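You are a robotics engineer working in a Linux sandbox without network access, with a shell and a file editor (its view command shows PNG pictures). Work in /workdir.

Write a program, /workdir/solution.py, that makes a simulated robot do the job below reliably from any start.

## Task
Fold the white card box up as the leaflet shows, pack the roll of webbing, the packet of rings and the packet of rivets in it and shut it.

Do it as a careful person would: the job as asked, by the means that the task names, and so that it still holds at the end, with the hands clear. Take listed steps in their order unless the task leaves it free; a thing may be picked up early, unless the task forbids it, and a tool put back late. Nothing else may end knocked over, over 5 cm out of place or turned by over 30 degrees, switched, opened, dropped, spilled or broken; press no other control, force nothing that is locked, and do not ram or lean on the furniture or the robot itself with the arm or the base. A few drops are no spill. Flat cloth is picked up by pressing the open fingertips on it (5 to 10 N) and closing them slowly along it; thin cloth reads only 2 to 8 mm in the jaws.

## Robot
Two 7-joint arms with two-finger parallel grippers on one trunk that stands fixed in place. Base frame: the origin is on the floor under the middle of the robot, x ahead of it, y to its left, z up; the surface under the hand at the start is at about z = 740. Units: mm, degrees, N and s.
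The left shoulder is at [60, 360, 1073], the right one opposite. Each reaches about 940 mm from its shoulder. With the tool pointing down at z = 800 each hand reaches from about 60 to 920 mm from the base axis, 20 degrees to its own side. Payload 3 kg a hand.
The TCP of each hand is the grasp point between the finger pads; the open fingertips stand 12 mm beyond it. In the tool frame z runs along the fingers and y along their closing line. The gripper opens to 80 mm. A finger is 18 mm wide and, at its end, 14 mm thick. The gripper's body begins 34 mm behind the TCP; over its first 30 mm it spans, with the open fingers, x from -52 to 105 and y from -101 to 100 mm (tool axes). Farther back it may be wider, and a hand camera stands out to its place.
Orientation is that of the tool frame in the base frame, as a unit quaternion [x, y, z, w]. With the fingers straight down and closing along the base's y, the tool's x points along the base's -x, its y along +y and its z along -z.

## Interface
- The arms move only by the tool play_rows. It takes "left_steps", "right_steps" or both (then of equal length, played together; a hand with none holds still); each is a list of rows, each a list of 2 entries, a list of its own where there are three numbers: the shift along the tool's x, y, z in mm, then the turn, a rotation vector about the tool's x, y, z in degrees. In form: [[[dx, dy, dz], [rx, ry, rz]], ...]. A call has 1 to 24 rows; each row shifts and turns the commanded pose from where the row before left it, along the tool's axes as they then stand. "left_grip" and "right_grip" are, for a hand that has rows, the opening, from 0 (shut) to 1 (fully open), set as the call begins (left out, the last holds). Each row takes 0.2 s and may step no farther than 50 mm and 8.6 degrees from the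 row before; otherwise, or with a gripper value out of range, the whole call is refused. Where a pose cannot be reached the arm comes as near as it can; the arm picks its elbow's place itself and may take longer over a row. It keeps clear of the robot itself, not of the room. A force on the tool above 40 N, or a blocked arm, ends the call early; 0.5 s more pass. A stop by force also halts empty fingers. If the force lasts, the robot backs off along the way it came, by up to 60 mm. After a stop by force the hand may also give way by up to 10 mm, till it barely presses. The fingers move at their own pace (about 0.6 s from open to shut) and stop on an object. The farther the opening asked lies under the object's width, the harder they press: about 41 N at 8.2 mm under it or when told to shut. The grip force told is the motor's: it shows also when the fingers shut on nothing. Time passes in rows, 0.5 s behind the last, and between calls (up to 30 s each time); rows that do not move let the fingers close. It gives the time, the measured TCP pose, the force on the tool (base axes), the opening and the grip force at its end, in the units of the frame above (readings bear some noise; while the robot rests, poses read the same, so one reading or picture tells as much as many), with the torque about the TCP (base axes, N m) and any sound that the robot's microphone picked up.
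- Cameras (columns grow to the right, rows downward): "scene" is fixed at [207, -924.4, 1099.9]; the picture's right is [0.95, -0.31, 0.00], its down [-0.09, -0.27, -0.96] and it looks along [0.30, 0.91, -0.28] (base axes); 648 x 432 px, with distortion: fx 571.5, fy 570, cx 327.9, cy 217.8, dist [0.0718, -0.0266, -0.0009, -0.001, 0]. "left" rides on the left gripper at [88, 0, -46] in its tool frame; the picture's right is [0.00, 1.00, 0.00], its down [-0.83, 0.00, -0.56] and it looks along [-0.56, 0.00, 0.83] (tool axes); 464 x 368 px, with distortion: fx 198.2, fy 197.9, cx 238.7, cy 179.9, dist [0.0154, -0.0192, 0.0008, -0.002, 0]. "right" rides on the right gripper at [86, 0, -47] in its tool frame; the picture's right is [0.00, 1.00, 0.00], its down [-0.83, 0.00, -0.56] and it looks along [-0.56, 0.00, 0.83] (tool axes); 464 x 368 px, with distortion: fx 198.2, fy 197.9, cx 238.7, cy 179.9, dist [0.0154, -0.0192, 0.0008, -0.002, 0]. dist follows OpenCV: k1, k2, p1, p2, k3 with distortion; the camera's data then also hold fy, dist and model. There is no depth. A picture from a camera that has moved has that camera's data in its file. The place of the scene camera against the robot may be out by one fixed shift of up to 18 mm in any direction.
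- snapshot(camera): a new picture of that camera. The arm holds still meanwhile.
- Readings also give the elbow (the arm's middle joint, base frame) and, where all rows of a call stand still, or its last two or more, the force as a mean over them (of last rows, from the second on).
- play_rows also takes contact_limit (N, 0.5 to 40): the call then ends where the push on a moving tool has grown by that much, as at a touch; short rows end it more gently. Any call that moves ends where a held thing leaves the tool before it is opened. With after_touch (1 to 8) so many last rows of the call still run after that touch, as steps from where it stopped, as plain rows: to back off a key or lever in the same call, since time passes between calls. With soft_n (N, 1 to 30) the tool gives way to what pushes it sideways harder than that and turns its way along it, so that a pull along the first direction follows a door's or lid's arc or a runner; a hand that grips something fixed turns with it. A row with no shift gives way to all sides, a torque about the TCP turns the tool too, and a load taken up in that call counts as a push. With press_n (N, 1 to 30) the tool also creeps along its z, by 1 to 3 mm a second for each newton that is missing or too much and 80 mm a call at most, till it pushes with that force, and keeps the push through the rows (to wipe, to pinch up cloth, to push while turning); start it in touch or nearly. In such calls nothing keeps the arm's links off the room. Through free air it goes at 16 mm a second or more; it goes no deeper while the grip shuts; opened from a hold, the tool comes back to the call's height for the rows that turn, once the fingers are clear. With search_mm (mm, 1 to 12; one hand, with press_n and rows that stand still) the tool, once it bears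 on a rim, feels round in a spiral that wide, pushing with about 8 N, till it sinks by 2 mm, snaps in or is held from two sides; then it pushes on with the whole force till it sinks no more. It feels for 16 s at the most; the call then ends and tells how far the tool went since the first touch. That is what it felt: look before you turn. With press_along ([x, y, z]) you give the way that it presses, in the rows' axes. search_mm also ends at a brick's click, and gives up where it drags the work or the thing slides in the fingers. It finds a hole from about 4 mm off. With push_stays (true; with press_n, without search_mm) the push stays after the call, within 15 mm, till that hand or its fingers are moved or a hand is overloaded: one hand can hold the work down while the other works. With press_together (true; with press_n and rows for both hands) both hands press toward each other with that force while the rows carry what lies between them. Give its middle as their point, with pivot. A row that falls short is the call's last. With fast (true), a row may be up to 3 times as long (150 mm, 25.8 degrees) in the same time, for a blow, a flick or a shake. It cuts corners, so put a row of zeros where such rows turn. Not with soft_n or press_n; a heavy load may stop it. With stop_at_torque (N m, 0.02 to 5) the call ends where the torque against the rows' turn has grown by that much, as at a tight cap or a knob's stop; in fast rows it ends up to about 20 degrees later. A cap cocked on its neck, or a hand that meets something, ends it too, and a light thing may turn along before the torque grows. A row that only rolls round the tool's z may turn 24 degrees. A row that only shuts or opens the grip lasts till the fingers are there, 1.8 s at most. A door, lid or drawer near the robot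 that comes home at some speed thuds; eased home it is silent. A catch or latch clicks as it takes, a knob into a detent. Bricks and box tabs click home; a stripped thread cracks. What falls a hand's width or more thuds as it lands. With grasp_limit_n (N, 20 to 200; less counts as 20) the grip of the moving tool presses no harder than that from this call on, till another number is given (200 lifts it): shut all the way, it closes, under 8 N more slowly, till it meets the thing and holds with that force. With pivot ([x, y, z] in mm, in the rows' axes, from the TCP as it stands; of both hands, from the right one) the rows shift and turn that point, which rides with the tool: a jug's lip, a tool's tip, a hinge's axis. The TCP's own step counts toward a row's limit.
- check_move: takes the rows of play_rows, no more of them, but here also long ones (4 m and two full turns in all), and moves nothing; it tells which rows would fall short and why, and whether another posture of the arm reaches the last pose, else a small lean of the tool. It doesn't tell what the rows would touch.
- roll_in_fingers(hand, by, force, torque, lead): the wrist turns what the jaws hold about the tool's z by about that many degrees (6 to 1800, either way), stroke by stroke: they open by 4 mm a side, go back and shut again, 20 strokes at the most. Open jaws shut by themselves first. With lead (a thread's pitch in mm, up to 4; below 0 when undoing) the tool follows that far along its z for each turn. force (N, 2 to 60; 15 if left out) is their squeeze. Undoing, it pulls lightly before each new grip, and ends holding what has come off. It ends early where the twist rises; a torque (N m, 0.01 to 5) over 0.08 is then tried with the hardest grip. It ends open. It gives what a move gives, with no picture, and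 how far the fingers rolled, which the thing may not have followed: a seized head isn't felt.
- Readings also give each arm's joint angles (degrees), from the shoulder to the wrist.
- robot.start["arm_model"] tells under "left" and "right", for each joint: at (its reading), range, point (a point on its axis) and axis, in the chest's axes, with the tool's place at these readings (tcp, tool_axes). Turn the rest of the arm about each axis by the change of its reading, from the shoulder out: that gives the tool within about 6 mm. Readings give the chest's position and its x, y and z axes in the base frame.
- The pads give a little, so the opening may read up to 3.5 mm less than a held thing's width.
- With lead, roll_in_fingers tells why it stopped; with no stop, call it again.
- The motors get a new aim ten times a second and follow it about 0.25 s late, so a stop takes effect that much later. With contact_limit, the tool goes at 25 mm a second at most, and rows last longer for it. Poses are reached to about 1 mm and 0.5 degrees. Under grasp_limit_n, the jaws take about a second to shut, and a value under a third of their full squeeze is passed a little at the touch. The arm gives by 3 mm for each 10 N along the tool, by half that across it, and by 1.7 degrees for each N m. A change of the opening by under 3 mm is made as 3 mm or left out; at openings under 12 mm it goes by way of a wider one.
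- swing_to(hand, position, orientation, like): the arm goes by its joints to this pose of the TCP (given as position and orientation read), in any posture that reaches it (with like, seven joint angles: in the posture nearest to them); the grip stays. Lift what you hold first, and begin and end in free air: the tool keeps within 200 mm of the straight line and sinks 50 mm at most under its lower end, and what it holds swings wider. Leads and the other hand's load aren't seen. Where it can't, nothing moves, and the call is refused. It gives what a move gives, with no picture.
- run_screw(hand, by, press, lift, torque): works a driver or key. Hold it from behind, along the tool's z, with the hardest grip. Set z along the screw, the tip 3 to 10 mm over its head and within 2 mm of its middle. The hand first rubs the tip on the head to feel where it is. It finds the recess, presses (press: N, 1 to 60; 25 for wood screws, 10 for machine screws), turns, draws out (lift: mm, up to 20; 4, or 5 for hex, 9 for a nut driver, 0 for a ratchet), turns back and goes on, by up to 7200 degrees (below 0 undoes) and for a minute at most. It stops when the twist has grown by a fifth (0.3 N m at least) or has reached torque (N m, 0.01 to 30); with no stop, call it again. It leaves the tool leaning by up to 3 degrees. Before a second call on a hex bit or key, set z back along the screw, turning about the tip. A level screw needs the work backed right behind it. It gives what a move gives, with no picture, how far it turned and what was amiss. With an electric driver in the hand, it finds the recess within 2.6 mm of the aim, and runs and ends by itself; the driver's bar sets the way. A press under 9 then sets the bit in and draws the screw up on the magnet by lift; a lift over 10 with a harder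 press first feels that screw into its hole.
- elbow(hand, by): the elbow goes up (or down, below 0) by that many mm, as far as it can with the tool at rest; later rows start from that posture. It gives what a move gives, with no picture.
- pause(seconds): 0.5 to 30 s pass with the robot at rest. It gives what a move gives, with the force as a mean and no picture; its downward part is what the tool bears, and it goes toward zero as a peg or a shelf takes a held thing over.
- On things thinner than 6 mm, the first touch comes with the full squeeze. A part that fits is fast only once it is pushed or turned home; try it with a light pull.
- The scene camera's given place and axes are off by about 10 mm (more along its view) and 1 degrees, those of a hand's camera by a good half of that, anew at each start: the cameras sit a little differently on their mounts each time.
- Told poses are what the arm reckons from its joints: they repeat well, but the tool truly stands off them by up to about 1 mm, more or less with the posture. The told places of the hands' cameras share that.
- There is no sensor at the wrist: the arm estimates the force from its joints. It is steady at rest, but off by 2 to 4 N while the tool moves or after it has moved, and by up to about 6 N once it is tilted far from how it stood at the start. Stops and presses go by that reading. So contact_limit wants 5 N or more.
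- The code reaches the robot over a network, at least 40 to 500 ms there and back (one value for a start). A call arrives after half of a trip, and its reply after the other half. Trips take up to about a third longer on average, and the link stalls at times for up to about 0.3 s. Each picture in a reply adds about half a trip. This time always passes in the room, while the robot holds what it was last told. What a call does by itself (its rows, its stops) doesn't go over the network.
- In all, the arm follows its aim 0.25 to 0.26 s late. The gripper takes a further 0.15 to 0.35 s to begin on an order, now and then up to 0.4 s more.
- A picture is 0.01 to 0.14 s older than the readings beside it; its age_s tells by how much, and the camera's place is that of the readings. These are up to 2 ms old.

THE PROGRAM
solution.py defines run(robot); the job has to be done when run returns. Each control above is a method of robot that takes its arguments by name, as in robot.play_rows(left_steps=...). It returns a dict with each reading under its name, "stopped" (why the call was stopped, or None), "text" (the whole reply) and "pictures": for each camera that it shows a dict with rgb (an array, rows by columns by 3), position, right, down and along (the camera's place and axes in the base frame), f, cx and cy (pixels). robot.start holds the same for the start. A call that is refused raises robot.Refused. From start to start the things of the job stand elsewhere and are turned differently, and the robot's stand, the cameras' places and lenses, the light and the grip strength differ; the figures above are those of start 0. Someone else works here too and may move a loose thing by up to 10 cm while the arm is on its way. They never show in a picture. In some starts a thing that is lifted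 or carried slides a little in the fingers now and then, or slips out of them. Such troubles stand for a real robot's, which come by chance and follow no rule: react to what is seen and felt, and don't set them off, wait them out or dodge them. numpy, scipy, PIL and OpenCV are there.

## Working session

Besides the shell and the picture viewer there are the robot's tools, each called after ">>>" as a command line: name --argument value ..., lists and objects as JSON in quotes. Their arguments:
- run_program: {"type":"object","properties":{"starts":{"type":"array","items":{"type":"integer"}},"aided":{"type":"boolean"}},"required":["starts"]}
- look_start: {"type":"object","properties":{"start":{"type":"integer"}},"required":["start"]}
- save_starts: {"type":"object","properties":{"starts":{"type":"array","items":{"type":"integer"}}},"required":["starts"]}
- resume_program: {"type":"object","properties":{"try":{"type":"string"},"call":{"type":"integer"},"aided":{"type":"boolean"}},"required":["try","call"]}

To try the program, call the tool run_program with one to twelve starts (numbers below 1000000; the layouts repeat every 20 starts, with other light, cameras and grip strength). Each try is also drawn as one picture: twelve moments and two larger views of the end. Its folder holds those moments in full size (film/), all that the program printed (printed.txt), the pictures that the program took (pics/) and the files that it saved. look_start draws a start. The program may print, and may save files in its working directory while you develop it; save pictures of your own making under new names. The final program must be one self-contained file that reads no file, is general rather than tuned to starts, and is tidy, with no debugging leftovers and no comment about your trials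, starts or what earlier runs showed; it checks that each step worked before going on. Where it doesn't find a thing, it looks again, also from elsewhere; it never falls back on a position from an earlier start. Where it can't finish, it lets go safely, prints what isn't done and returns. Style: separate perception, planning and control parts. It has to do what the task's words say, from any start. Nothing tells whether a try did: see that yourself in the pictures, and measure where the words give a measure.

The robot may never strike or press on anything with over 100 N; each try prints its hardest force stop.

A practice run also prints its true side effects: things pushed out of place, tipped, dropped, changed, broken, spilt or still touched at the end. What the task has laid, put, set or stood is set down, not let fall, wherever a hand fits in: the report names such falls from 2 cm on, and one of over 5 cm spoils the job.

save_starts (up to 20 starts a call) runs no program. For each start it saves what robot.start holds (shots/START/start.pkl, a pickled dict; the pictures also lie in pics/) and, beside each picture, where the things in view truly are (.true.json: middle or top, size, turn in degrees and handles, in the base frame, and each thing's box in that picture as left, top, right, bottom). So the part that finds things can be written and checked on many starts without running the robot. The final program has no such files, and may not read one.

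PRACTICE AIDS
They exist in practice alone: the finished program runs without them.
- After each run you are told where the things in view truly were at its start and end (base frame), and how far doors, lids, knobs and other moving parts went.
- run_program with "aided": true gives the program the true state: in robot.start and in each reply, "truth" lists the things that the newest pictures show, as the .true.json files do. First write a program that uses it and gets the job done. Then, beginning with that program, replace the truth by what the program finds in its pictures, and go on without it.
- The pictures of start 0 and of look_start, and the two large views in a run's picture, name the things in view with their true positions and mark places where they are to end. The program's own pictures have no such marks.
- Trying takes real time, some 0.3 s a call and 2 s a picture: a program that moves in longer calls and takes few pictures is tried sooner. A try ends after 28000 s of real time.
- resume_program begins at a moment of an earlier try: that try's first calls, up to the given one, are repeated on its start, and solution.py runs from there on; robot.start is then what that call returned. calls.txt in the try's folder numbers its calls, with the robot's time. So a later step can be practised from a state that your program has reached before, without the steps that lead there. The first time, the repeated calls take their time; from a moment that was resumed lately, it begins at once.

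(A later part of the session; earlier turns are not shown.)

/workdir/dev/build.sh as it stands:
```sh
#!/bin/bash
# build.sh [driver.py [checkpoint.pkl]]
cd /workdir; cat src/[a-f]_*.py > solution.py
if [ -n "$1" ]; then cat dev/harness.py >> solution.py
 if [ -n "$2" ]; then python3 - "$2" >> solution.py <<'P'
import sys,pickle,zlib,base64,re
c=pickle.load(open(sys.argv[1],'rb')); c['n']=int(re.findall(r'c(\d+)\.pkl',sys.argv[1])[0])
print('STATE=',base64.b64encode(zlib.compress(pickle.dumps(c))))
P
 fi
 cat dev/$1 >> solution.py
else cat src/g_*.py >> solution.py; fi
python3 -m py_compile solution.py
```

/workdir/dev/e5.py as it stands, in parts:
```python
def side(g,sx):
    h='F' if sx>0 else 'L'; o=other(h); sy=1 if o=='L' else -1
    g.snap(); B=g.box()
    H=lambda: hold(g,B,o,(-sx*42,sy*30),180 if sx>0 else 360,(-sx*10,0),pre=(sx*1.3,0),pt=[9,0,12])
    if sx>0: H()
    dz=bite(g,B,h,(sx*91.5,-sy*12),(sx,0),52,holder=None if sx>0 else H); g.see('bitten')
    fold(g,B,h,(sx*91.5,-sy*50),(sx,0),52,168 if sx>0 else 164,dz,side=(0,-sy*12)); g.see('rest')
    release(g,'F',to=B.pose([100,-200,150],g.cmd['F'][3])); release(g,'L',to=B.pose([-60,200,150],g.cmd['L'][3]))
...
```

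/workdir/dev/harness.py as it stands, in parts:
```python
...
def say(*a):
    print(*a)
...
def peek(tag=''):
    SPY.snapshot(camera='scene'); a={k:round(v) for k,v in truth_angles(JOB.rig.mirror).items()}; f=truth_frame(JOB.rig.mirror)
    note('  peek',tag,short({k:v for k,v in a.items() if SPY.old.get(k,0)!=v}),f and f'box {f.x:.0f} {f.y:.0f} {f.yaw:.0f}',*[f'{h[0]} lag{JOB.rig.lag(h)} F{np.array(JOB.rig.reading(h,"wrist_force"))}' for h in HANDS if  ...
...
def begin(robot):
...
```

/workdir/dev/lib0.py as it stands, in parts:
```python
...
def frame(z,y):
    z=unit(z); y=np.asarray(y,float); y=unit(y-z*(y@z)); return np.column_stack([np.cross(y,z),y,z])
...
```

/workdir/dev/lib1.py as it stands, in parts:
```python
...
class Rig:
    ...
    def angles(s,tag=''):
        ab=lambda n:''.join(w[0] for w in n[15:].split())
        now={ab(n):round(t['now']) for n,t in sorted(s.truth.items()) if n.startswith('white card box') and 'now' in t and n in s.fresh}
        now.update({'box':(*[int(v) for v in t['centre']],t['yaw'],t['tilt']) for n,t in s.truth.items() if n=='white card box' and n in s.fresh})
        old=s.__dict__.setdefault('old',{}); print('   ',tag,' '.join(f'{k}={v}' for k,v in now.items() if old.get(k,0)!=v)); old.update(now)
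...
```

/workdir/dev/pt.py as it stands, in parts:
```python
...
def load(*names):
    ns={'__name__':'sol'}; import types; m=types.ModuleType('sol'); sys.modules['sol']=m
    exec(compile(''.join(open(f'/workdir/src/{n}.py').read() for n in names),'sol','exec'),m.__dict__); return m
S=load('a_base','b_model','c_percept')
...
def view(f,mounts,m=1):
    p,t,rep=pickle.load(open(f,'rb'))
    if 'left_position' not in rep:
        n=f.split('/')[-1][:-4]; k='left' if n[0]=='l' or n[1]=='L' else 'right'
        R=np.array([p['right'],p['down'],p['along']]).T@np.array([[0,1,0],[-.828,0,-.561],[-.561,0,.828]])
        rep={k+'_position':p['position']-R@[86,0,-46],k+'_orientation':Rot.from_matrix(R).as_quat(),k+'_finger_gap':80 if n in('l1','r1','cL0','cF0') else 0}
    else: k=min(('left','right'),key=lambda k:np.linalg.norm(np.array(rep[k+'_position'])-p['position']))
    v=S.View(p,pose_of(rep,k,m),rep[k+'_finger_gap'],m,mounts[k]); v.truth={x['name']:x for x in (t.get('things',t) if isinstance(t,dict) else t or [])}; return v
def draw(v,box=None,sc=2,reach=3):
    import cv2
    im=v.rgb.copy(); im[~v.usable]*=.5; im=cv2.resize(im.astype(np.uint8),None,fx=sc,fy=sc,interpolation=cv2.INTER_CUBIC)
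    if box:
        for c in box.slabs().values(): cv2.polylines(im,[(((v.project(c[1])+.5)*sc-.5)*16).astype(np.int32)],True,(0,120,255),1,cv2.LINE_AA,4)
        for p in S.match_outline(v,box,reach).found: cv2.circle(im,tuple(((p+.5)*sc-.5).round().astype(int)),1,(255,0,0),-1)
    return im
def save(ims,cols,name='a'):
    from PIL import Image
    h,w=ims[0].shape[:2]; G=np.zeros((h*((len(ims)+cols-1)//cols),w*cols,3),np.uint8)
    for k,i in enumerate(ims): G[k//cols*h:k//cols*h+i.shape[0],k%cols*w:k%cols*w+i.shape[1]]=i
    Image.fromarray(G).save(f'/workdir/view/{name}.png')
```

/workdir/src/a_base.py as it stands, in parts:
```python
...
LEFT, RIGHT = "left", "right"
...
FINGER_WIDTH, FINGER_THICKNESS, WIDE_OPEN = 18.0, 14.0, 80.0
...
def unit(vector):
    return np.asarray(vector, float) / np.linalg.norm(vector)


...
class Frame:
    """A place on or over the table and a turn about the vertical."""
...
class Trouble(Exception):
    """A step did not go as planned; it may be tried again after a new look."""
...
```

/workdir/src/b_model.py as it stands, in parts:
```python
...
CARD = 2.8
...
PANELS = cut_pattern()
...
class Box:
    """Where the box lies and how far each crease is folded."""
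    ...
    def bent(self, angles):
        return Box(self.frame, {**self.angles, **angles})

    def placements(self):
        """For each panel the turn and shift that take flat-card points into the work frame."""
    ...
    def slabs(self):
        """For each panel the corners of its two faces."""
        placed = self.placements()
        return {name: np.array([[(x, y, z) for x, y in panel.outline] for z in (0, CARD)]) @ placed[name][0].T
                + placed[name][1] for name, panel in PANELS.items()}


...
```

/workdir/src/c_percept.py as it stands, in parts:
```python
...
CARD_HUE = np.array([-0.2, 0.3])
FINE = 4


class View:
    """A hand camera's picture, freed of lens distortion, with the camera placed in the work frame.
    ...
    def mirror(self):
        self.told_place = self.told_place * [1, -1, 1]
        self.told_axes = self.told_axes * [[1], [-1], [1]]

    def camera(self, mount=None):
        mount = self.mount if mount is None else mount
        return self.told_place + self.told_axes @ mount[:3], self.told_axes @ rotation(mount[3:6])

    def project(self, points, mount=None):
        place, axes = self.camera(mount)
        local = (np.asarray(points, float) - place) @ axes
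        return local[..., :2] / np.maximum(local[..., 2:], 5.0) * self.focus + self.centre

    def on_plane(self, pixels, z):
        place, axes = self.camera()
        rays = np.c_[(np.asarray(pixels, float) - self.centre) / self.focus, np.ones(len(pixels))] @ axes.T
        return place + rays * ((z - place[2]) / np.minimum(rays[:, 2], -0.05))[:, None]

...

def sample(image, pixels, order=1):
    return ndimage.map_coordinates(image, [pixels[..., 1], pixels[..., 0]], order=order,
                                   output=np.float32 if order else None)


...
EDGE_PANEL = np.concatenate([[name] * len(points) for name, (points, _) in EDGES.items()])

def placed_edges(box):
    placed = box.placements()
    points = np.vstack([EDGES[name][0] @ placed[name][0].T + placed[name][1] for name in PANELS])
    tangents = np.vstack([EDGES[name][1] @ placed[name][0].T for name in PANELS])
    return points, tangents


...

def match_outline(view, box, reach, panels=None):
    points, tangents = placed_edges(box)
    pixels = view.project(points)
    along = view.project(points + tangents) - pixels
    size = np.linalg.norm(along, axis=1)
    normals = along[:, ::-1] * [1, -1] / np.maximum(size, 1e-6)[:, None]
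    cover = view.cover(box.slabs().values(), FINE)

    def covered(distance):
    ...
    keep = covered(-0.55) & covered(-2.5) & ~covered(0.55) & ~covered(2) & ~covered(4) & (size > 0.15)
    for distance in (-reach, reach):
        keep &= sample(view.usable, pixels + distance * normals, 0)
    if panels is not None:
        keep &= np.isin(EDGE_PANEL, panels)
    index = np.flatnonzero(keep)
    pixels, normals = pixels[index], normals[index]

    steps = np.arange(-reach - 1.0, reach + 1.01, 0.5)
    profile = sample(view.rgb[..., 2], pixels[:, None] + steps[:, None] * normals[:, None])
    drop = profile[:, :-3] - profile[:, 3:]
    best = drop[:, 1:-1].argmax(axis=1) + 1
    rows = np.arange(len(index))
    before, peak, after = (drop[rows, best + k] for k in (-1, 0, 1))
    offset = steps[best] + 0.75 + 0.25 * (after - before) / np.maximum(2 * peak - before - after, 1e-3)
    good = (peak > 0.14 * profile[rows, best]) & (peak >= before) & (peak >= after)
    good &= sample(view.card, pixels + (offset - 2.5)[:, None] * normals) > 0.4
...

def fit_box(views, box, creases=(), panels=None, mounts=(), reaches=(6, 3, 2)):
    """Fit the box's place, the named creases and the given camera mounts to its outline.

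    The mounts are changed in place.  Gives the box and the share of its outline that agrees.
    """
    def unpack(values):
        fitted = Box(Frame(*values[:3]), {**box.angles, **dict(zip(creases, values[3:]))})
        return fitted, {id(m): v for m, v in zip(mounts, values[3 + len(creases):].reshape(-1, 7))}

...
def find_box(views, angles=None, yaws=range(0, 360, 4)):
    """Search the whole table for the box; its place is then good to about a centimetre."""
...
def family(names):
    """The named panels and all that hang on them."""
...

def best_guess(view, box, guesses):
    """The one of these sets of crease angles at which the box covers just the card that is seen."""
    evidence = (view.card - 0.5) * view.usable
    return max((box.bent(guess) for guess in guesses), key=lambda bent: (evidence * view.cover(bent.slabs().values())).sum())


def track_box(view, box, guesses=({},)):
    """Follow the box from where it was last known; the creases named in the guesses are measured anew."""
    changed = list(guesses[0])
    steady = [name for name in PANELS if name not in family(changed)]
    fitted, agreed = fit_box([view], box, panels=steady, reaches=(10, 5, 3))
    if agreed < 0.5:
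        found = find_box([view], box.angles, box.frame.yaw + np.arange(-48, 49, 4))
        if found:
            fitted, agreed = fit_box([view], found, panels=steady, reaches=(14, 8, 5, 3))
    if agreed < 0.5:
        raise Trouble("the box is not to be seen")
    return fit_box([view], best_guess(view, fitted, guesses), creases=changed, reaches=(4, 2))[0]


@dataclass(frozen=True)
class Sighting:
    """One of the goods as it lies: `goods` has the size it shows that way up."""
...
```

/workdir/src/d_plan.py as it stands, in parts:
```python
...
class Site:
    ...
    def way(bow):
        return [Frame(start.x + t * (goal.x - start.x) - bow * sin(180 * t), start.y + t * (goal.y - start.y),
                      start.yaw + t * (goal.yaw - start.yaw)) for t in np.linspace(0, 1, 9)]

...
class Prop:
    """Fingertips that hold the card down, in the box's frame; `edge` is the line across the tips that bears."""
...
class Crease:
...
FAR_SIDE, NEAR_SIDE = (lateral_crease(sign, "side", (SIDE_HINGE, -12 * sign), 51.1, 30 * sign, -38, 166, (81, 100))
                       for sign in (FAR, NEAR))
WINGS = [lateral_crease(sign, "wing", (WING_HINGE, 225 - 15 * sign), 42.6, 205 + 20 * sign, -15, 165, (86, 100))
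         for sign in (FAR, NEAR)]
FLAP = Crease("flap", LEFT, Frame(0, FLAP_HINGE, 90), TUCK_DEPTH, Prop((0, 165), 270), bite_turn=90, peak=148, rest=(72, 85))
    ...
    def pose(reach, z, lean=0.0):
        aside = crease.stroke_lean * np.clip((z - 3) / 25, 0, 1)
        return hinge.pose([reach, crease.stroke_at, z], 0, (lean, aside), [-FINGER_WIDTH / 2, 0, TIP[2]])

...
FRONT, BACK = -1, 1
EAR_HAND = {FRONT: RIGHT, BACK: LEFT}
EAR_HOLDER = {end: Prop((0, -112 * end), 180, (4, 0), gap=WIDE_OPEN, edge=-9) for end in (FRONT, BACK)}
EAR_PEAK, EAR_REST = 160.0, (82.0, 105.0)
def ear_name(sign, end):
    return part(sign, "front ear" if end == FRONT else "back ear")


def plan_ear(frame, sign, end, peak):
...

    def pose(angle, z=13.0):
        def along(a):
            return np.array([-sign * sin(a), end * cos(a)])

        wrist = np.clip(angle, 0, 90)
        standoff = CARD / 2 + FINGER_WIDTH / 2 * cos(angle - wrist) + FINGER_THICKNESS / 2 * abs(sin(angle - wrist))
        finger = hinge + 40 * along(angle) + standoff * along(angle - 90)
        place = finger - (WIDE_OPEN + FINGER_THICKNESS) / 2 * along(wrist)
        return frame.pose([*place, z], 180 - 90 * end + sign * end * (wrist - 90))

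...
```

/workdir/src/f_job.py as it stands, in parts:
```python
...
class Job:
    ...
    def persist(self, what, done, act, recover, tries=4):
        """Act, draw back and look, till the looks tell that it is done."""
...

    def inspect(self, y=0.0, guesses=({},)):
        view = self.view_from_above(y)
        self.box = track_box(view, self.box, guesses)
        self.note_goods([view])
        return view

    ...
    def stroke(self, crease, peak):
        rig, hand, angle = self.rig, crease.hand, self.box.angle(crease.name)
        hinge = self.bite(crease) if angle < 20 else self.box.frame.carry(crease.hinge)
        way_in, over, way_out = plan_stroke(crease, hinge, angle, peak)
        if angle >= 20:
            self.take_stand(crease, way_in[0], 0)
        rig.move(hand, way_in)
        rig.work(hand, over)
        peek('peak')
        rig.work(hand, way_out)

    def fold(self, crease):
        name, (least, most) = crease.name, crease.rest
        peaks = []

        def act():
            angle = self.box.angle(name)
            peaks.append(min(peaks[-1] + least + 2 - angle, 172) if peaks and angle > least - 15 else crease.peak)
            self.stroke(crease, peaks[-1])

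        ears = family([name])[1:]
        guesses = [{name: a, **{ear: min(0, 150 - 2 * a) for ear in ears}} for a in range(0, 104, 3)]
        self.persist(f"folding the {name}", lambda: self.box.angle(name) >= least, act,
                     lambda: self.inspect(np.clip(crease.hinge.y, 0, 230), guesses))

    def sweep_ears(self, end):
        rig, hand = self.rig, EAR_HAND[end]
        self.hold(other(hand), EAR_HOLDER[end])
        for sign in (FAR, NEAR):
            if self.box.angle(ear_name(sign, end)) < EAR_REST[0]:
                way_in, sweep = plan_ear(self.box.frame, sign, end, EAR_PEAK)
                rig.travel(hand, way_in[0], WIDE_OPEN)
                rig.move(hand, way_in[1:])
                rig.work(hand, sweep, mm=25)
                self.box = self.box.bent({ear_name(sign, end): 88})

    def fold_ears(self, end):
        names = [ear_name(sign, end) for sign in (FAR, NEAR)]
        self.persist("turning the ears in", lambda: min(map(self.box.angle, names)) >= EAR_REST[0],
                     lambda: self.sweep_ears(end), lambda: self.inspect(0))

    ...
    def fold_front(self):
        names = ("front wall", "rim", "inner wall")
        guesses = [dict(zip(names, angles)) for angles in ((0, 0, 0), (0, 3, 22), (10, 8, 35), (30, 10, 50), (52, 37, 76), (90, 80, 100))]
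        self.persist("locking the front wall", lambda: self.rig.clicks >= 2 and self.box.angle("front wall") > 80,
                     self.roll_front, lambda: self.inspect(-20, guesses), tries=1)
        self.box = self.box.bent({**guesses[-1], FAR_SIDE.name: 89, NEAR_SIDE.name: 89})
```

```bash
cd /workdir; cat runs/058_start4/log.txt | cut -c1-230
```

```text
[20] found [ 475.2 -109.9   22.9] Frame(x=430, y=-105.0, yaw=-10.0, z=0.0)
[20] first place Frame(x=np.float64(475.2272168028117), y=np.float64(-109.89317340977601), yaw=np.float64(22.86024813446134), z=0.0)
[39] approach 1.0 [0.5 0.7 0. ] -0.2
[46] bite near side dz 0.07 z 0.9 clear 0.8 then 1.0 resisted 4.0
[47]    left 3.8
[52]   peek peak ns=153 nfe=-46 nbe=-53 box 479 -109 24 l lag[ 3.7 -0.5  7.3] F[ 4.4 -0.6 13.3] r lag[-2.3 -1.1  7.5] F[-12.2   3.5  21. ]
[59] inspect t=144 box 478.6 -109.9 24.5 err 0.6 -0.9 0.5 | est ns=87 nfe=-21 nbe=-25 | true ns=84 nfe=-21
[61] approach 0.95 [0.3 0.4 0. ] 0.0
[71] inspect t=176 box 431.3 -104.5 -10.1 err 1.3 -0.5 -0.1 | est ns=87 nfe=-21 nbe=-25 | true ns=84 nfe=-21
[73] approach 0.93 [-1.2 -0.4  0. ] 0.1
[81] bite far side dz 0.08 z 0.3 clear 0.6 then 1.6 resisted 3.7
[82]    left 5.2
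[87]   peek peak fs=153 ffe=-47 nbe=-25 fbe=-52 box 428 -105 -11 l lag[-1.5 -2.2  7.3] F[-2.6 -1.3 16.4] r lag[3.1 0.5 8. ] F[ 3.7  2.6 20.9]
[94] inspect t=237 box 429.5 -105.0 -10.7 err 1.5 -1.0 0.3 | est ns=87 nfe=-21 nbe=-25 fs=87 ffe=-21 fbe=-25 | true fs=84 fbe=-24 ffe=-21 ns=84 nbe=-25 nfe=-21
[96] approach 0.84 [-1.3  0.3  0. ] 0.0
[116] inspect t=298 box 429.1 -104.6 -10.7 err 1.1 -0.6 0.3 | est ns=87 nfe=88 nbe=-25 fs=87 ffe=88 fbe=-25 | true fs=80 ffe=81 fbe=-24 nfe=84 ns=80 nbe=-24
[118] approach 0.68 [-0.3 -0.1  0. ] -0.0
[133] inspect t=343 box 429.1 -105.2 -10.6 err 1.1 -1.2 0.4 | est ns=87 nfe=88 nbe=-25 fs=87 ffe=88 fbe=88 | true fs=79 fbe=85 ffe=81 nfe=84 ns=80 nbe=-24
[135] approach 0.65 [-1.   0.1  0. ] 0.1
[146] inspect t=371 box 429.0 -105.2 -10.7 err 2.0 -0.2 0.3 | est ns=87 nfe=88 nbe=-25 fs=87 ffe=88 fbe=88 | true fs=79 fbe=85 ffe=81 nfe=84 ns=80 nbe=-24
[148] approach 0.63 [-0.8 -0.1  0. ] 0.1
[159] inspect t=398 box 428.8 -105.5 -10.7 err 1.8 -0.5 0.3 | est ns=87 nfe=88 nbe=-25 fs=87 ffe=88 fbe=88 | true fs=79 fbe=85 ffe=81 nfe=84 ns=80 nbe=-24
[161] approach 0.64 [-0.7  0.2  0. ] 0.0
[172] inspect t=424 box 428.4 -105.3 -10.7 err 1.4 -0.3 0.3 | est ns=87 nfe=88 nbe=-25 fs=87 ffe=88 fbe=88 | true fs=79 fbe=85 ffe=81 nfe=84 ns=80 nbe=-24
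```

```bash
cd /workdir; cat >> dev/pt.py <<'P'
def vload(f):
    d=pickle.load(open(f,'rb')); v=S.View(d['pic'],d['pose'],d['gap'],d['mirror'],d['mount']); v.d=d
    v.box=d['box'] and S.Box(S.Frame(*d['box'][:3]),d['box'][3]); v.true=d['angles']; return v
P
ls runs/058_start4/v*.pkl | tr '\n' ' '; cat > dev/t6.py <<'P'
from pt import *
ims=[]
for n in (94,133):
    v=vload(f'/workdir/runs/058_start4/v{n:03d}.pkl'); b=v.box.bent(v.true); b,a=S.fit_box([v],b)
    c=v.project(b.frame.origin).astype(int); 
    for bb in (None,b):
        im=draw(v,bb,4); ims.append(im[(c[1]-110)*4:(c[1]+110)*4,(c[0]-115)*4:(c[0]+115)*4])
    f,_=S.fit_box([v],b.bent({'far side':87,'near side':87}),creases=['far side','near side'],reaches=(4,2)); print(f.angles,v.true)
save(ims,2)
P
cd dev; python3 t6.py; python3 -c "
from PIL import Image; i=Image.open('/workdir/view/a.png'); i.resize((i.width*2//3,i.height*2//3),Image.LANCZOS).save('/workdir/view/a.png')"
```

```text
runs/058_start4/v004.pkl runs/058_start4/v005.pkl runs/058_start4/v007.pkl runs/058_start4/v008.pkl runs/058_start4/v011.pkl runs/058_start4/v013.pkl runs/058_start4/v017.pkl runs/058_start4/v019.pkl runs/058_start4/v023.pkl runs/058_start4/v039.pkl runs/058_start4/v059.pkl runs/058_start4/v061.pkl runs/058_start4/v071.pkl runs/058_start4/v073.pkl runs/058_start4/v094.pkl runs/058_start4/v096.pkl runs/058_start4/v116.pkl runs/058_start4/v118.pkl runs/058_start4/v133.pkl runs/058_start4/v135.pkl runs/058_start4/v146.pkl runs/058_start4/v148.pkl runs/058_start4/v159.pkl runs/058_start4/v161.pkl runs/058_start4/v172.pkl {'near side': np.float64(86.46680593832079), 'near front ear': -21.1, 'near back ear': -24.6, 'far side': np.float64(87.02935851478958), 'flap': 0.0, 'far back ear': -24.1, 'far front ear': -21.4, 'near wing':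 0.0, 'back wall': 0.0, 'front wall': 0.0, 'lid': -0.0, 'rim': -0.0} {'far side': 83.7, 'flap': 0.0, 'far back ear': -24.1, 'far front ear': -21.4, 'near wing': 0.0, 'near side': 83.5, 'back wall': 0.0, 'front wall': 0.0, 'lid': -0.0, 'rim': -0.0, 'near back ear': -24.6, 'near front ear': -21.1}
{'near side': np.float64(83.29340206479512), 'near front ear': 83.6, 'near back ear': -24.5, 'far side': np.float64(81.91806508156417), 'far front ear': 81.4, 'far back ear': 85.2, 'flap': 0.0, 'near wing': 0.0, 'back wall': 0.0, 'front wall': 0.0, 'lid': -0.0, 'rim': -0.3} {'far side': 78.7, 'far back ear': 85.2, 'far front ear': 81.4, 'flap': 0.0, 'near wing': 0.0, 'near front ear': 83.6, 'near side': 80.5, 'back wall': 0.0, 'front wall': 0.0, 'lid': -0.0, 'rim': -0.3, 'near back ear': -24.5}
```

View /workdir/view/a.png

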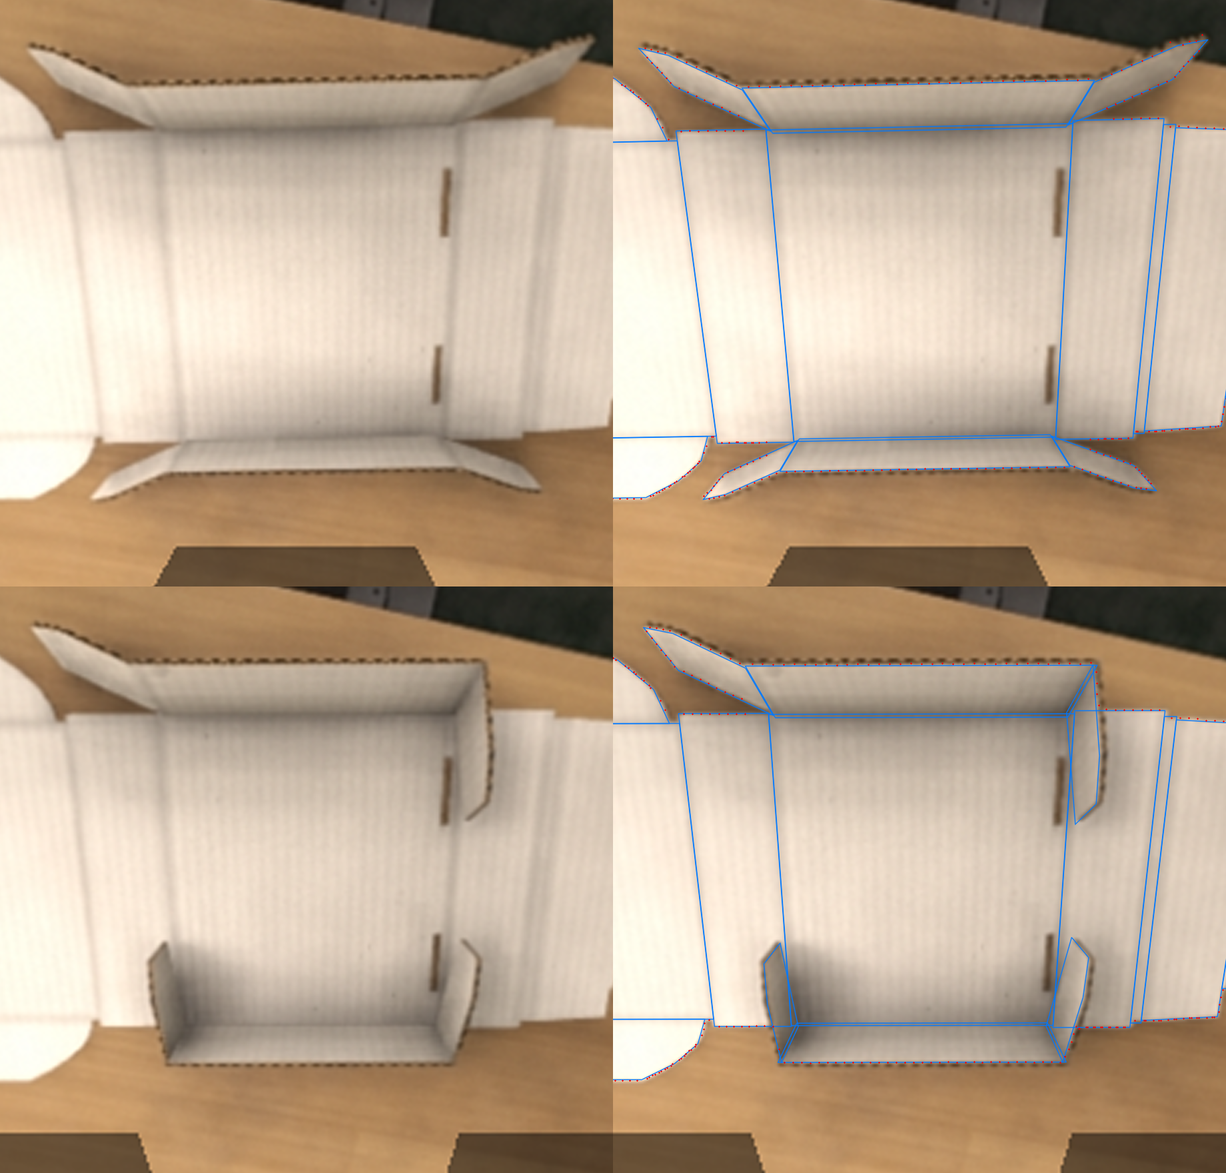

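```bash
cd /workdir; python3 - <<'P'
def sub(f,a,b):
    s=open(f).read(); assert s.count(a)==1,(f,a,s.count(a)); open(f,'w').write(s.replace(a,b))
C='/workdir/src/c_percept.py'
sub(C,'FINE = 4\n','')
s=open(C).read()
i=s.index('    def on_plane'); j=s.index('def sample(')
s=s[:i]+'''    def rays(self, pixels):
        return np.c_[(np.asarray(pixels, float) - self.centre) / self.focus, np.ones(len(pixels))] @ self.camera()[1].T

    def on_plane(self, pixels, z):
        place, rays = self.camera()[0], self.rays(pixels)
        return place + rays * ((z - place[2]) / np.minimum(rays[:, 2], -0.05))[:, None]

    def cover(self, slabs):
        """Which pixels the given convex slabs hide."""
        mask = np.zeros(self.shape, np.uint8)
        for corners in slabs:
            pixels = self.project(corners.reshape(-1, 3)).clip(-2e4, 2e4)
            cv2.fillConvexPoly(mask, cv2.convexHull((pixels * 16).round().astype(np.int32)), 1, shift=4)
        return mask


'''+s[j:]
s=s.replace('''def placed_edges(box):''','''def bounding_planes(name):
    """The outward normals and offsets of a flat panel's surfaces, and which are white: cut edges are brown."""
    corners = np.array(PANELS[name].outline, float)
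    middles = (corners + np.roll(corners, -1, axis=0)) / 2
    normals = np.array([unit(side[::-1] * [1, -1]) for side in middles - corners])
    normals *= np.sign(((middles - corners.mean(axis=0)) * normals).sum(axis=1))[:, None]
    creased = [any(cv2.pointPolygonTest(np.float32(panel.outline), tuple(middle), True) > -0.3
                   for neighbour, panel in PANELS.items() if neighbour != name and "tab" not in neighbour) for middle in middles]
    return (np.vstack([np.c_[normals, np.zeros(len(normals))], [0, 0, -1], [0, 0, 1]]),
            np.r_[(middles * normals).sum(axis=1), 0, CARD], np.array(creased + [True, True]))


PLANES = {name: bounding_planes(name) for name in PANELS}


def shows_white(view, box, pixels):
    """Whether the rays through these pixels meet a white surface of the box first."""
    place, rays, placed = view.camera()[0], view.rays(pixels), box.placements()
    nearest, white = np.full(len(rays), np.inf), np.zeros(len(rays), bool)
    for name, (normals, offsets, colours) in PLANES.items():
        turn, shift = placed[name]
        normals = normals @ turn.T
        slope = normals @ rays.T + 1e-12
        reach = (offsets + normals @ (shift - place))[:, None] / slope
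        entries = np.where(slope < 0, reach, -np.inf)
        entry = entries.max(axis=0)
        hit = (entry < np.where(slope > 0, reach, np.inf).min(axis=0)) & (entry < nearest)
        nearest[hit], white[hit] = entry[hit], colours[entries[:, hit].argmax(axis=0)]
    return white


def placed_edges(box):''')
i=s.index('def match_outline'); j=s.index('    steps = np.arange(-reach')
s=s[:i]+'''def match_outline(view, box, reach, panels=PANELS):
    """Look, within `reach` pixels, for the places where the white of these panels should end."""
    index = np.flatnonzero(np.isin(EDGE_PANEL, list(panels)))
    points, tangents = (values[index] for values in placed_edges(box))
    pixels = view.project(points)
    along = view.project(points + tangents) - pixels
    size = np.linalg.norm(along, axis=1)
    normals = along[:, ::-1] * [1, -1] / np.maximum(size, 1e-6)[:, None]
    white = np.array([shows_white(view, box, pixels + distance * normals) for distance in (-2.2, -1.2, -0.3, 0.3, 1.2, 2.2)])
    backward = white[3]
    normals[backward] *= -1
    white[:, backward] = white[::-1, backward]
    keep = white[:3].all(axis=0) & ~white[3:5].any(axis=0) & (size > 0.15)
    for distance in (-reach, reach):
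        keep &= sample(view.usable, pixels + distance * normals, 0)
    index, pixels, normals = index[keep], pixels[keep], normals[keep]

'''+s[j:]
s=s.replace('def fit_box(views, box, creases=(), panels=None,','def fit_box(views, box, creases=(), panels=PANELS,')
i=s.index('def best_guess'); j=s.index('def track_box')
s=s[:i]+'''def best_guess(view, box, guesses):
    """The box with that set of crease angles which best explains both the white area and the cut edges."""
    evidence = (view.card - 0.5) * view.usable

    def score(bent):
        edges = match_outline(view, bent, 2, family(guesses[0]))
        return (evidence * view.cover(bent.slabs().values())).sum() + 3 * len(edges.index) - edges.expected

    return max((box.bent(guess) for guess in guesses), key=score)


'''+s[j:]
i=s.index('def track_box'); j=s.index('@dataclass(frozen=True)\nclass Sighting')
s=s[:i]+'''def track_box(view, box, unknowns):
    """Follow the box from where it was last known.  Each unknown is a list of guesses at some creases' angles."""
    changed = list({name: None for guesses in unknowns for name in guesses[0]})
    steady = [name for name in PANELS if name not in family(changed)]
    fitted, agreed = fit_box([view], box, panels=steady, reaches=(10, 5, 3))
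    if agreed < 0.5:
        found = find_box([view], box.angles, box.frame.yaw + np.arange(-48, 49, 4))
        if found:
            fitted, agreed = fit_box([view], found, panels=steady, reaches=(14, 8, 5, 3))
    if agreed < 0.5:
        raise Trouble("the box is not to be seen")
    for guesses in unknowns:
        fitted = best_guess(view, fitted, guesses)
    return fit_box([view], fitted, creases=changed, reaches=(4, 2))[0]


'''+s[j:]
open(C,'w').write(s)
P
cat > dev/t6.py <<'P'
from pt import *
import glob
R='/workdir/runs/058_start4/'
mounts={'left':np.zeros(7),'right':np.zeros(7)}
vs=[vload(R+f'v{n:03d}.pkl') for n in(4,5,7,8,11,13,17,19)]
old={v.d['arm']:v.d['mount'] for v in [vload(R+'v094.pkl'),vload(R+'v096.pkl'),vload(R+'v118.pkl')]}
for v in vs:
    v.mount=mounts[v.d['arm']]
    if v.d['mirror']>0: v.mirror()
t=time.time(); b,a=S.fit_box(vs,S.Box(S.Frame(478,-107,24)),mounts=list(mounts.values()),reaches=(12,7,3,2)); print(b.frame,a,mounts,old,time.time()-t)
for n in (59,71,94,116,133,172):
    v=vload(R+f'v{n:03d}.pkl'); v.mount=mounts[v.d['arm']]
    U=[[{s+' side':a} for a in range(70,95,3)] for s in('far','near') if v.true.get(s+' side',0)>30]
    U+=[[{f'{s} {e} ear':a} for a in range(-32,125,4)] for s in('far','near') for e in('front','back') if v.true.get(s+' side',0)>30]
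    t=time.time(); f=S.track_box(v,v.box.bent({'near side':85,'far side':85 if n>80 else 0}),U); c=v.d['truth']['white card box']['centre']
    print(n,np.array([f.frame.x-c[0],f.frame.y+c[1]]),{k:(round(x),v.true.get(k)) for k,x in f.angles.items()},round(time.time()-t,1),round(S.fit_box([v],f,reaches=(3,))[1],2))
P
cd dev; python3 t6.py
```

```text
Frame(x=np.float64(475.2768525481073), y=np.float64(-109.95470580124537), yaw=np.float64(22.857930480791048), z=0.0) 0.9920255183413078 {'left': array([ 1.76,  1.95, -7.7 ,  0.26, -0.3 ,  0.24,  0.14]), 'right': array([-0.41,  0.19, -3.81, -0.2 ,  0.16,  0.18,  0.23])} {'left': array([ 1.83,  1.5 , -7.85,  0.2 , -0.31,  0.25,  0.19]), 'right': array([-0.39, -0.38, -3.73, -0.26,  0.16,  0.17,  0.23])} 0.49706363677978516
59 [ 0.7  -0.85] {'near side': (83, 83.6), 'far side': (0, 0.1), 'near front ear': (-21, -21.2), 'near back ear': (-25, None)} 0.4 0.99
71 [ 1.49 -0.47] {'near side': (83, 83.6), 'near front ear': (-21, -21.1), 'near back ear': (-25, None), 'far side': (0, 0.1)} 0.4 0.99
94 [ 1.65 -1.01] {'near side': (83, 83.5), 'near front ear': (-21, -21.1), 'near back ear': (-25, -24.6), 'far side': (84, 83.7), 'far front ear': (-21, -21.4), 'far back ear': (-25, -24.1)} 0.8 1.0
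116 [ 1.19 -0.61] {'near side': (80, 80.5), 'near front ear': (82, 83.7), 'near back ear': (-25, -24.5), 'far side': (79, 79.6), 'far front ear': (80, 81.4), 'far back ear': (-25, -24.1)} 0.9 0.99
133 [ 1.12 -1.2 ] {'near side': (80, 80.5), 'near front ear': (82, 83.6), 'near back ear': (-25, -24.5), 'far side': (79, 78.7), 'far front ear': (80, 81.4), 'far back ear': (86, 85.2)} 0.9 0.96
172 [ 1.38 -0.38] {'near side': (80, 80.5), 'near front ear': (82, 83.6), 'near back ear': (-25, -24.5), 'far side': (78, 78.7), 'far front ear': (80, 81.4), 'far back ear': (86, 85.2)} 0.9 0.96
```

```bash
cd /workdir; python3 - <<'P'
def sub(f,a,b):
    s=open(f).read(); assert s.count(a)==1,(f,a,s.count(a)); open(f,'w').write(s.replace(a,b))
D='/workdir/src/d_plan.py'
sub(D,'''EAR_HOLDER = {end: Prop((0, -112 * end), 180, (4, 0), gap=WIDE_OPEN, edge=-9) for end in (FRONT, BACK)}''',
'''EAR_HOLDER = {FRONT: Prop((0, 190), 90, (0, 12), edge=9), BACK: Prop((0, -165), 270, (0, -12), edge=9)}''')
sub(D,'def pose(angle, z=13.0):','def pose(angle, z=6.5):')
F='/workdir/src/f_job.py'
sub(F,'def inspect(self, y=0.0, guesses=({},)):','def inspect(self, y=0.0, unknowns=()):')
sub(F,'track_box(view, self.box, guesses)','track_box(view, self.box, unknowns)')
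sub(F,'np.clip(crease.hinge.y, 0, 230), guesses)','np.clip(crease.hinge.y, 0, 230), [guesses])')
sub(F,'self.inspect(-20, guesses)','self.inspect(-20, [guesses])')
sub(F,'''                self.box = self.box.bent({ear_name(sign, end): 88})
''','')
sub(F,'''        self.persist("turning the ears in"''','''        unknowns = [[{crease.name: a} for a in range(66, 94, 3)] for crease in (FAR_SIDE, NEAR_SIDE)]
        unknowns += [[{name: a} for a in range(-32, 112, 4)] for name in names]
        self.persist("turning the ears in"''')
sub(F,'lambda: self.sweep_ears(end), lambda: self.inspect(0))','lambda: self.sweep_ears(end), lambda: self.inspect(0, unknowns))')
sub(F,"        peek('peak')\n","        peek('peak'); rig.robot.pause(seconds=20)\n")
P
cat > dev/d2.py <<'P'
def run(robot):
    j=begin(robot)
    try:
        j.fold(FAR_SIDE)
        for e in (FRONT,BACK): j.fold_ears(e)
        j.fold_front()
        for c in [FLAP]+WINGS: j.fold(c)
    except (GiveUp,Trouble) as e: say('END',type(e).__name__,e)
P
bash dev/build.sh d2.py runs/058_start4/c071.pkl
```

```text
(no output)
```

>>> resume_program --try "058_start4" --call 71 --aided true

```text
start 4: the program ran to its end; ended at 496 s after 125 calls; force stops 1, the hardest at 40 N; side effects: none; picture: runs/059_start4/film.png
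truly, at the start (base frame, mm): white card box middle [475.0, 110.0, 741.0], turned 157.0 degrees; roll of webbing middle [356.0, -367.0, 750.0], turned 50.0 degrees; white card box inside top [474.0, 108.0, 743.0], turned 157.0 degrees; packet of rings middle [470.0, -269.0, 750.0], turned 89.0 degrees; packet of rivets middle [663.0, 385.0, 750.0], turned 170.0 degrees; white card box front wall middle [518.0, 213.0, 741.0], turned to -0.0 degrees (shut 90.0, open 0.0); white card box wall top middle [530.0, 240.0, 741.0], turned to -0.0 degrees (shut 90.0, open 0.0); white card box right front ear middle [411.0, 259.0, 741.0], turned to -0.0 degrees (shut 90.0, open 0.0); white card box inner wall middle [541.0, 266.0, 741.0], turned to -0.0 degrees (shut 90.0, open 0.0); white card box right side middle [367.0, 155.0, 741.0], turned to 0.0 degrees (shut 90.0, open 0.0); white card box left front ear middle [626.0, 168.0, 741.0], turned to -0.0 degrees (shut 90.0, open 0.0); white card box left side middle [583.0, 64.0, 741.0], turned to 0.0 degrees (shut 90.0, open 0.0); white card box back wall middle [431.0, 6.0, 741.0], turned to -0.0 degrees (shut 90.0, open 0.0); white card box right back ear middle [324.0, 52.0, 741.0], turned to 0.0 degrees (shut 90.0, open 0.0); white card box left lid wing middle [487.0, -137.0, 741.0], turned to 0.0 degrees (shut 90.0, open 0.0); white card box left back ear middle [539.0, -39.0, 741.0], turned to 0.0 degrees (shut 90.0, open 0.0)
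truly, at the end (base frame, mm): white card box middle [428.0, 99.0, 742.0], turned -169.0 degrees; roll of webbing middle [356.0, -367.0, 750.0], turned 50.0 degrees; white card box inside top [429.0, 98.0, 743.0], turned -169.0 degrees; packet of rings middle [476.0, -352.0, 750.0], turned 88.0 degrees; packet of rivets middle [663.0, 385.0, 750.0], turned 170.0 degrees; white card box left side middle [519.0, 116.0, 767.0], turned to 88.4 degrees (shut 90.0, open 0.0); white card box left front ear middle [475.0, 195.0, 768.0], turned to 85.7 degrees (shut 90.0, open 0.0); white card box lid flap middle [488.0, -217.0, 742.0], turned to 0.0 degrees (shut 90.0, open 0.0); white card box left back ear middle [507.0, 27.0, 768.0], turned to 86.1 degrees (shut 90.0, open 0.0); white card box right lid wing middle [365.0, -139.0, 742.0], turned to 0.2 degrees (shut 90.0, open 0.0); white card box right front ear middle [348.0, 172.0, 770.0], turned to 83.8 degrees (shut 90.0, open 0.0); white card box inner wall middle [400.0, 252.0, 768.0], turned to 3.5 degrees (shut 90.0, open 0.0); white card box front wall middle [408.0, 210.0, 742.0], turned to -0.0 degrees (shut 90.0, open 0.0); white card box right side middle [336.0, 82.0, 767.0], turned to 83.8 degrees (shut 90.0, open 0.0); white card box right back ear middle [380.0, 2.0, 770.0], turned to 83.7 degrees (shut 90.0, open 0.0); white card box wall top middle [403.0, 237.0, 744.0], turned to 53.1 degrees (shut 90.0, open 0.0)
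truly, parts that move: white card box front wall turns from 90 (shut) to 0 (open) degrees: -0 at the start, -1.4 to 13.2 on the way, -0 at the end; white card box wall top turns from 90 (shut) to 0 (open) degrees: -0 at the start, -0.5 to 53.6 on the way, 53.1 at the end; white card box right front ear turns from 90 (shut) to 0 (open) degrees: -0 at the start, -46.3 to 158.6 on the way, 83.8 at the end; white card box inner wall turns from 90 (shut) to 0 (open) degrees: -0 at the start, -0 to 17.3 on the way, 3.5 at the end; white card box right side turns from 90 (shut) to 0 (open) degrees: 0 at the start, 0 to 153.3 on the way, 83.8 at the end; white card box left front ear turns from 90 (shut) to 0 (open) degrees: -0 at the start, -47.4 to 161.9 on the way, 85.7 at the end; white card box left side turns from 90 (shut) to 0 (open) degrees: 0 at the start, 0 to 153.3 on the way, 88.4 at the end; white card box back wall turns from 90 (shut) to 0 (open) degrees: -0 at the start, -0.1 to 1.3 on the way, 0 at the end
[143] STOP ['roll_front', 'bite', 'work'] stopped in row 3 (right hand): the force on the tool passed its limit at 40 N (the readings are from after the stop); the commanded pose is 
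END GiveUp locking the front wall
```

```bash
cd /workdir; cat runs/059_start4/log.txt | cut -c1-230
```

```text
[73] approach 0.61 [-1.2 -0.1  0. ] 0.1
[81] bite far side dz 0.19 z 0.3 clear 0.8 then 1.4 resisted 3.9
[82]    left 5.4
[87]   peek peak fs=153 ffe=-47 ns=84 nbe=-25 fbe=-52 nfe=-21 box 428 -105 -11 l lag[-1.4 -1.7  7.2] F[-2.  -1.  15.2] r lag[3.  0.4 7.9] F[ 4.7  1.9 20.1]
[95] inspect t=259 box 429.5 -104.7 -10.7 err 1.5 -0.7 0.3 | est ns=87 nfe=-21 nbe=-25 fs=91 ffe=-25 fbe=-30 | true fs=92 fbe=-29 ffe=-25 ns=84 nfe=-21 nbe=-24
[97] approach 0.84 [-1.   0.2  0. ] 0.1
[114] inspect t=318 box 429.2 -104.1 -10.6 err 1.2 -1.1 0.4 | est ns=84 nfe=83 nbe=-25 fs=89 ffe=84 fbe=-30 | true fs=89 ffe=86 fbe=-29 nfe=84 ns=84 nbe=-24
[116] approach 0.84 [0.  0.3 0. ] 0.0
[133] inspect t=378 box 428.3 -104.7 -10.6 err 1.3 -0.7 0.4 | est ns=83 nfe=83 nbe=85 fs=88 ffe=84 fbe=87 | true fs=88 fbe=86 ffe=86 nfe=84 nbe=84 ns=84
[135] approach 0.94 [-1.1  0.6  0. ] -0.1
[142] bite inner wall dz 0.06 z 0.9 clear 0.5 then 0.8 resisted 3.0
[145]    left 4.5
[153]   peek rolled iw=4 r=53 box 429 -99 -11 l lag[2.4 1.  7.2] F[ 0.  -4.4 16. ] r lag[ 0.7 -1.   1. ] F[1.1 0.  0.6]
[155]   peek gap 46 46.0  box 429 -99 -11 l lag[2.4 0.9 7.2] F[ 0.1 -4.2 15.4] r lag[ 0.3 -1.1  1. ] F[-0.5  0.1  0.9]
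[157]   peek gap 36 36.0  box 429 -99 -11 l lag[2.4 0.9 7.2] F[ 0.1 -4.2 15.4] r lag[ 0.6 -0.8  0.8] F[-0.3  0.9  0.5]
[159]   peek gap 27 27.0  box 429 -99 -11 l lag[2.4 0.9 7.2] F[ 0.3 -4.4 15.4] r lag[-0.1 -0.6  0.3] F[0.7 0.8 0.5]
[161]   peek gap 21 21.0  box 429 -99 -11 l lag[2.4 0.9 7.2] F[ 0.3 -4.4 15.4] r lag[ 0.2 -0.5  0.8] F[1.9 1.8 0.7]
[163]   peek gap 16 16.0  box 429 -99 -11 l lag[2.4 0.9 7.2] F[ 0.2 -4.2 15.3] r lag[-0.3 -1.3  1.1] F[ 1.2 -0.5  0.6]
[165]   peek gap 11 11.0  box 429 -99 -11 l lag[2.4 0.8 7.2] F[ 0.3 -4.1 15.3] r lag[ 0.2 -0.9  0.8] F[ 1.3 -0.1  0.3]
[167]   peek gap 5 5.8  box 429 -99 -11 l lag[2.4 0.8 7.2] F[ 0.3 -4.2 15.4] r lag[ 0.2 -0.9  0.9] F[ 0.3 -0.4  1.3]
[174]   peek pressed 18.0 gap 12.0 clicks 0 fw=0 box 429 -99 -11 l lag[2.4 0.7 7.3] F[ 0.7 -3.4 15. ] r lag[1.8 0.5 9.1] F[ 2.9 -1.3 22.3]
[176]   peek pinched gap 8.5 clicks 0  box 429 -99 -11 l lag[2.4 0.7 7.3] F[ 0.8 -3.5 15. ] r lag[ 1.7 -0.4  9.2] F[ 0.6  0.1 22. ]
[178]   peek pressed 18.0 gap 12.5 clicks 0  box 429 -99 -11 l lag[2.4 0.7 7.2] F[ 0.1 -3.8 15.4] r lag[ 2.1 -0.4  9.4] F[-0.1 -0.7 -0.9]
[180]   peek pinched gap 7.5 clicks 0  box 429 -99 -11 l lag[2.4 0.7 7.2] F[ 0.2 -3.8 15.4] r lag[ 1.9 -0.6  9.3] F[-0.1  0.5  1.8]
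[182]   peek pressed 18.0 gap 13.5 clicks 0  box 429 -99 -11 l lag[2.4 0.7 7.2] F[ 0.1 -3.6 15.4] r lag[ 1.8 -0.6  9.4] F[ 0.3 -0.8 -0.4]
[184]   peek pinched gap 6.8 clicks 0  box 429 -99 -11 l lag[2.3 0.4 7.3] F[ 0.3 -3.6 15.3] r lag[ 1.6 -0.9  9.3] F[-0.1  0.4  2.5]
[196] inspect t=495 box 429.7 -100.0 -10.6 err 1.7 -1.0 0.4 | est ns=83 nfe=83 nbe=85 fs=88 ffe=84 fbe=87 fw=0 r=-4 iw=-4 | true fs=88 ffe=86 fbe=86 nfe=84 iw=4 ns=84 nbe=84 r=53
```

```bash
cd /workdir; sed -n '138,153p' runs/059_start4/calls.txt | cut -c1-200; cat > dev/d2.py <<'P'
def run(robot):
    j=begin(robot); rig=j.rig
    w=rig.work
    def work(h,way,gap=None,**k):
        if len(way)>5 and h==RIGHT:
            for i in range(0,len(way),4 if len(way)>12 else 1): w(h,way[i:i+(4 if len(way)>12 else 1)],gap,**k); peek(f'{i}')
        else: w(h,way,gap,**k)
    rig.work=work
    try:
        j.fold_front()
    except (GiveUp,Trouble) as e: say('END',type(e).__name__,e)
P
bash dev/build.sh d2.py runs/059_start4/c133.pkl
```

```text
138 392.5 s play_rows
139 394.3 s play_rows
140 396.3 s play_rows
141 398.2 s play_rows
142 400.5 s play_rows
143 402.0 s play_rows
144 403.9 s play_rows
145 408.9 s play_rows
146 411.1 s play_rows
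147 413.0 s play_rows
148 414.4 s play_rows
149 420.2 s play_rows
150 421.8 s play_rows
151 427.6 s play_rows
152 429.8 s play_rows
153 430.4 s snapshot
```

>>> resume_program --try "059_start4" --call 133 --aided true

```text
start 4: the program ran to its end; ended at 534 s after 97 calls; force stops 4, the hardest at 41 N; side effects: none; picture: runs/060_start4/film.png
truly, at the start (base frame, mm): white card box middle [475.0, 110.0, 741.0], turned 157.0 degrees; roll of webbing middle [356.0, -367.0, 750.0], turned 50.0 degrees; white card box inside top [474.0, 108.0, 743.0], turned 157.0 degrees; packet of rings middle [470.0, -269.0, 750.0], turned 89.0 degrees; packet of rivets middle [663.0, 385.0, 750.0], turned 170.0 degrees; white card box front wall middle [518.0, 213.0, 741.0], turned to -0.0 degrees (shut 90.0, open 0.0); white card box wall top middle [530.0, 240.0, 741.0], turned to -0.0 degrees (shut 90.0, open 0.0); white card box right front ear middle [411.0, 259.0, 741.0], turned to -0.0 degrees (shut 90.0, open 0.0); white card box inner wall middle [541.0, 266.0, 741.0], turned to -0.0 degrees (shut 90.0, open 0.0); white card box right side middle [367.0, 155.0, 741.0], turned to 0.0 degrees (shut 90.0, open 0.0); white card box left front ear middle [626.0, 168.0, 741.0], turned to -0.0 degrees (shut 90.0, open 0.0); white card box left side middle [583.0, 64.0, 741.0], turned to 0.0 degrees (shut 90.0, open 0.0); white card box back wall middle [431.0, 6.0, 741.0], turned to -0.0 degrees (shut 90.0, open 0.0); white card box right back ear middle [324.0, 52.0, 741.0], turned to 0.0 degrees (shut 90.0, open 0.0); white card box left lid wing middle [487.0, -137.0, 741.0], turned to 0.0 degrees (shut 90.0, open 0.0); white card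 box left back ear middle [539.0, -39.0, 741.0], turned to 0.0 degrees (shut 90.0, open 0.0)
truly, at the end (base frame, mm): white card box middle [429.0, 105.0, 742.0], turned -169.0 degrees; roll of webbing middle [356.0, -367.0, 750.0], turned 50.0 degrees; white card box inside top [429.0, 104.0, 743.0], turned -169.0 degrees; packet of rings middle [476.0, -352.0, 750.0], turned 88.0 degrees; packet of rivets middle [663.0, 385.0, 750.0], turned 170.0 degrees; white card box inner wall middle [411.0, 197.0, 795.0], turned to 73.2 degrees (shut 90.0, open 0.0); white card box left side middle [519.0, 123.0, 767.0], turned to 88.5 degrees (shut 90.0, open 0.0); white card box left front ear middle [475.0, 201.0, 768.0], turned to 86.2 degrees (shut 90.0, open 0.0); white card box wall top middle [407.0, 221.0, 785.0], turned to 40.0 degrees (shut 90.0, open 0.0); white card box lid flap middle [489.0, -211.0, 742.0], turned to 0.0 degrees (shut 90.0, open 0.0); white card box left back ear middle [507.0, 34.0, 768.0], turned to 86.1 degrees (shut 90.0, open 0.0); white card box front wall middle [409.0, 206.0, 762.0], turned to 52.1 degrees (shut 90.0, open 0.0); white card box right lid wing middle [365.0, -133.0, 742.0], turned to 0.2 degrees (shut 90.0, open 0.0); white card box right side middle [336.0, 88.0, 767.0], turned to 84.3 degrees (shut 90.0, open 0.0); white card box right back ear middle [380.0, 8.0, 770.0], turned to 83.8 degrees (shut 90.0, open 0.0); white card box lid middle [470.0, -110.0, 741.0], turned to 0.0 degrees (shut 90.0, open 0.0)
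truly, parts that move: white card box front wall turns from 90 (shut) to 0 (open) degrees: -0 at the start, -1.4 to 90.5 on the way, 52.1 at the end; white card box wall top turns from 90 (shut) to 0 (open) degrees: -0 at the start, -0.5 to 70.1 on the way, 40 at the end; white card box right front ear turns from 90 (shut) to 0 (open) degrees: -0 at the start, -21.1 to 158.6 on the way, 84.2 at the end; white card box inner wall turns from 90 (shut) to 0 (open) degrees: -0 at the start, -0 to 126.2 on the way, 73.2 at the end; white card box right side turns from 90 (shut) to 0 (open) degrees: 0 at the start, 0 to 88.3 on the way, 84.3 at the end; white card box left front ear turns from 90 (shut) to 0 (open) degrees: -0 at the start, -47.4 to 161.9 on the way, 86.2 at the end; white card box left side turns from 90 (shut) to 0 (open) degrees: 0 at the start, 0 to 153.3 on the way, 88.5 at the end; white card box back wall turns from 90 (shut) to 0 (open) degrees: -0 at the start, -0.1 to 3.3 on the way, -0 at the end
[187] STOP ['roll_front', 'work', 'work'] stopped in row 3 (right hand): the force on the tool passed its limit at 40 N (the readings are from after the stop); the commanded pose is 
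[215] STOP ['latch', 'work', 'work'] stopped in row 3 (left hand): the force on the tool passed its limit at 41 N (the readings are from after the stop); the commanded pose is n
[217] STOP ['latch', 'work', 'work'] stopped in row 15 (left hand): the force on the tool passed its limit at 40 N (the readings are from after the stop); the commanded pose is 
[219] STOP ['latch', 'work', 'work'] stopped in row 14 (left hand): the force on the tool passed its limit at 40 N (the readings are from after the stop); the commanded pose is 
locking the front wall: stopped in row 14 (left hand): the force on the tool passed its limit at 40 N (the readings are from after the stop); the commanded pose is now the measured one
END GiveUp locking the front wall
```

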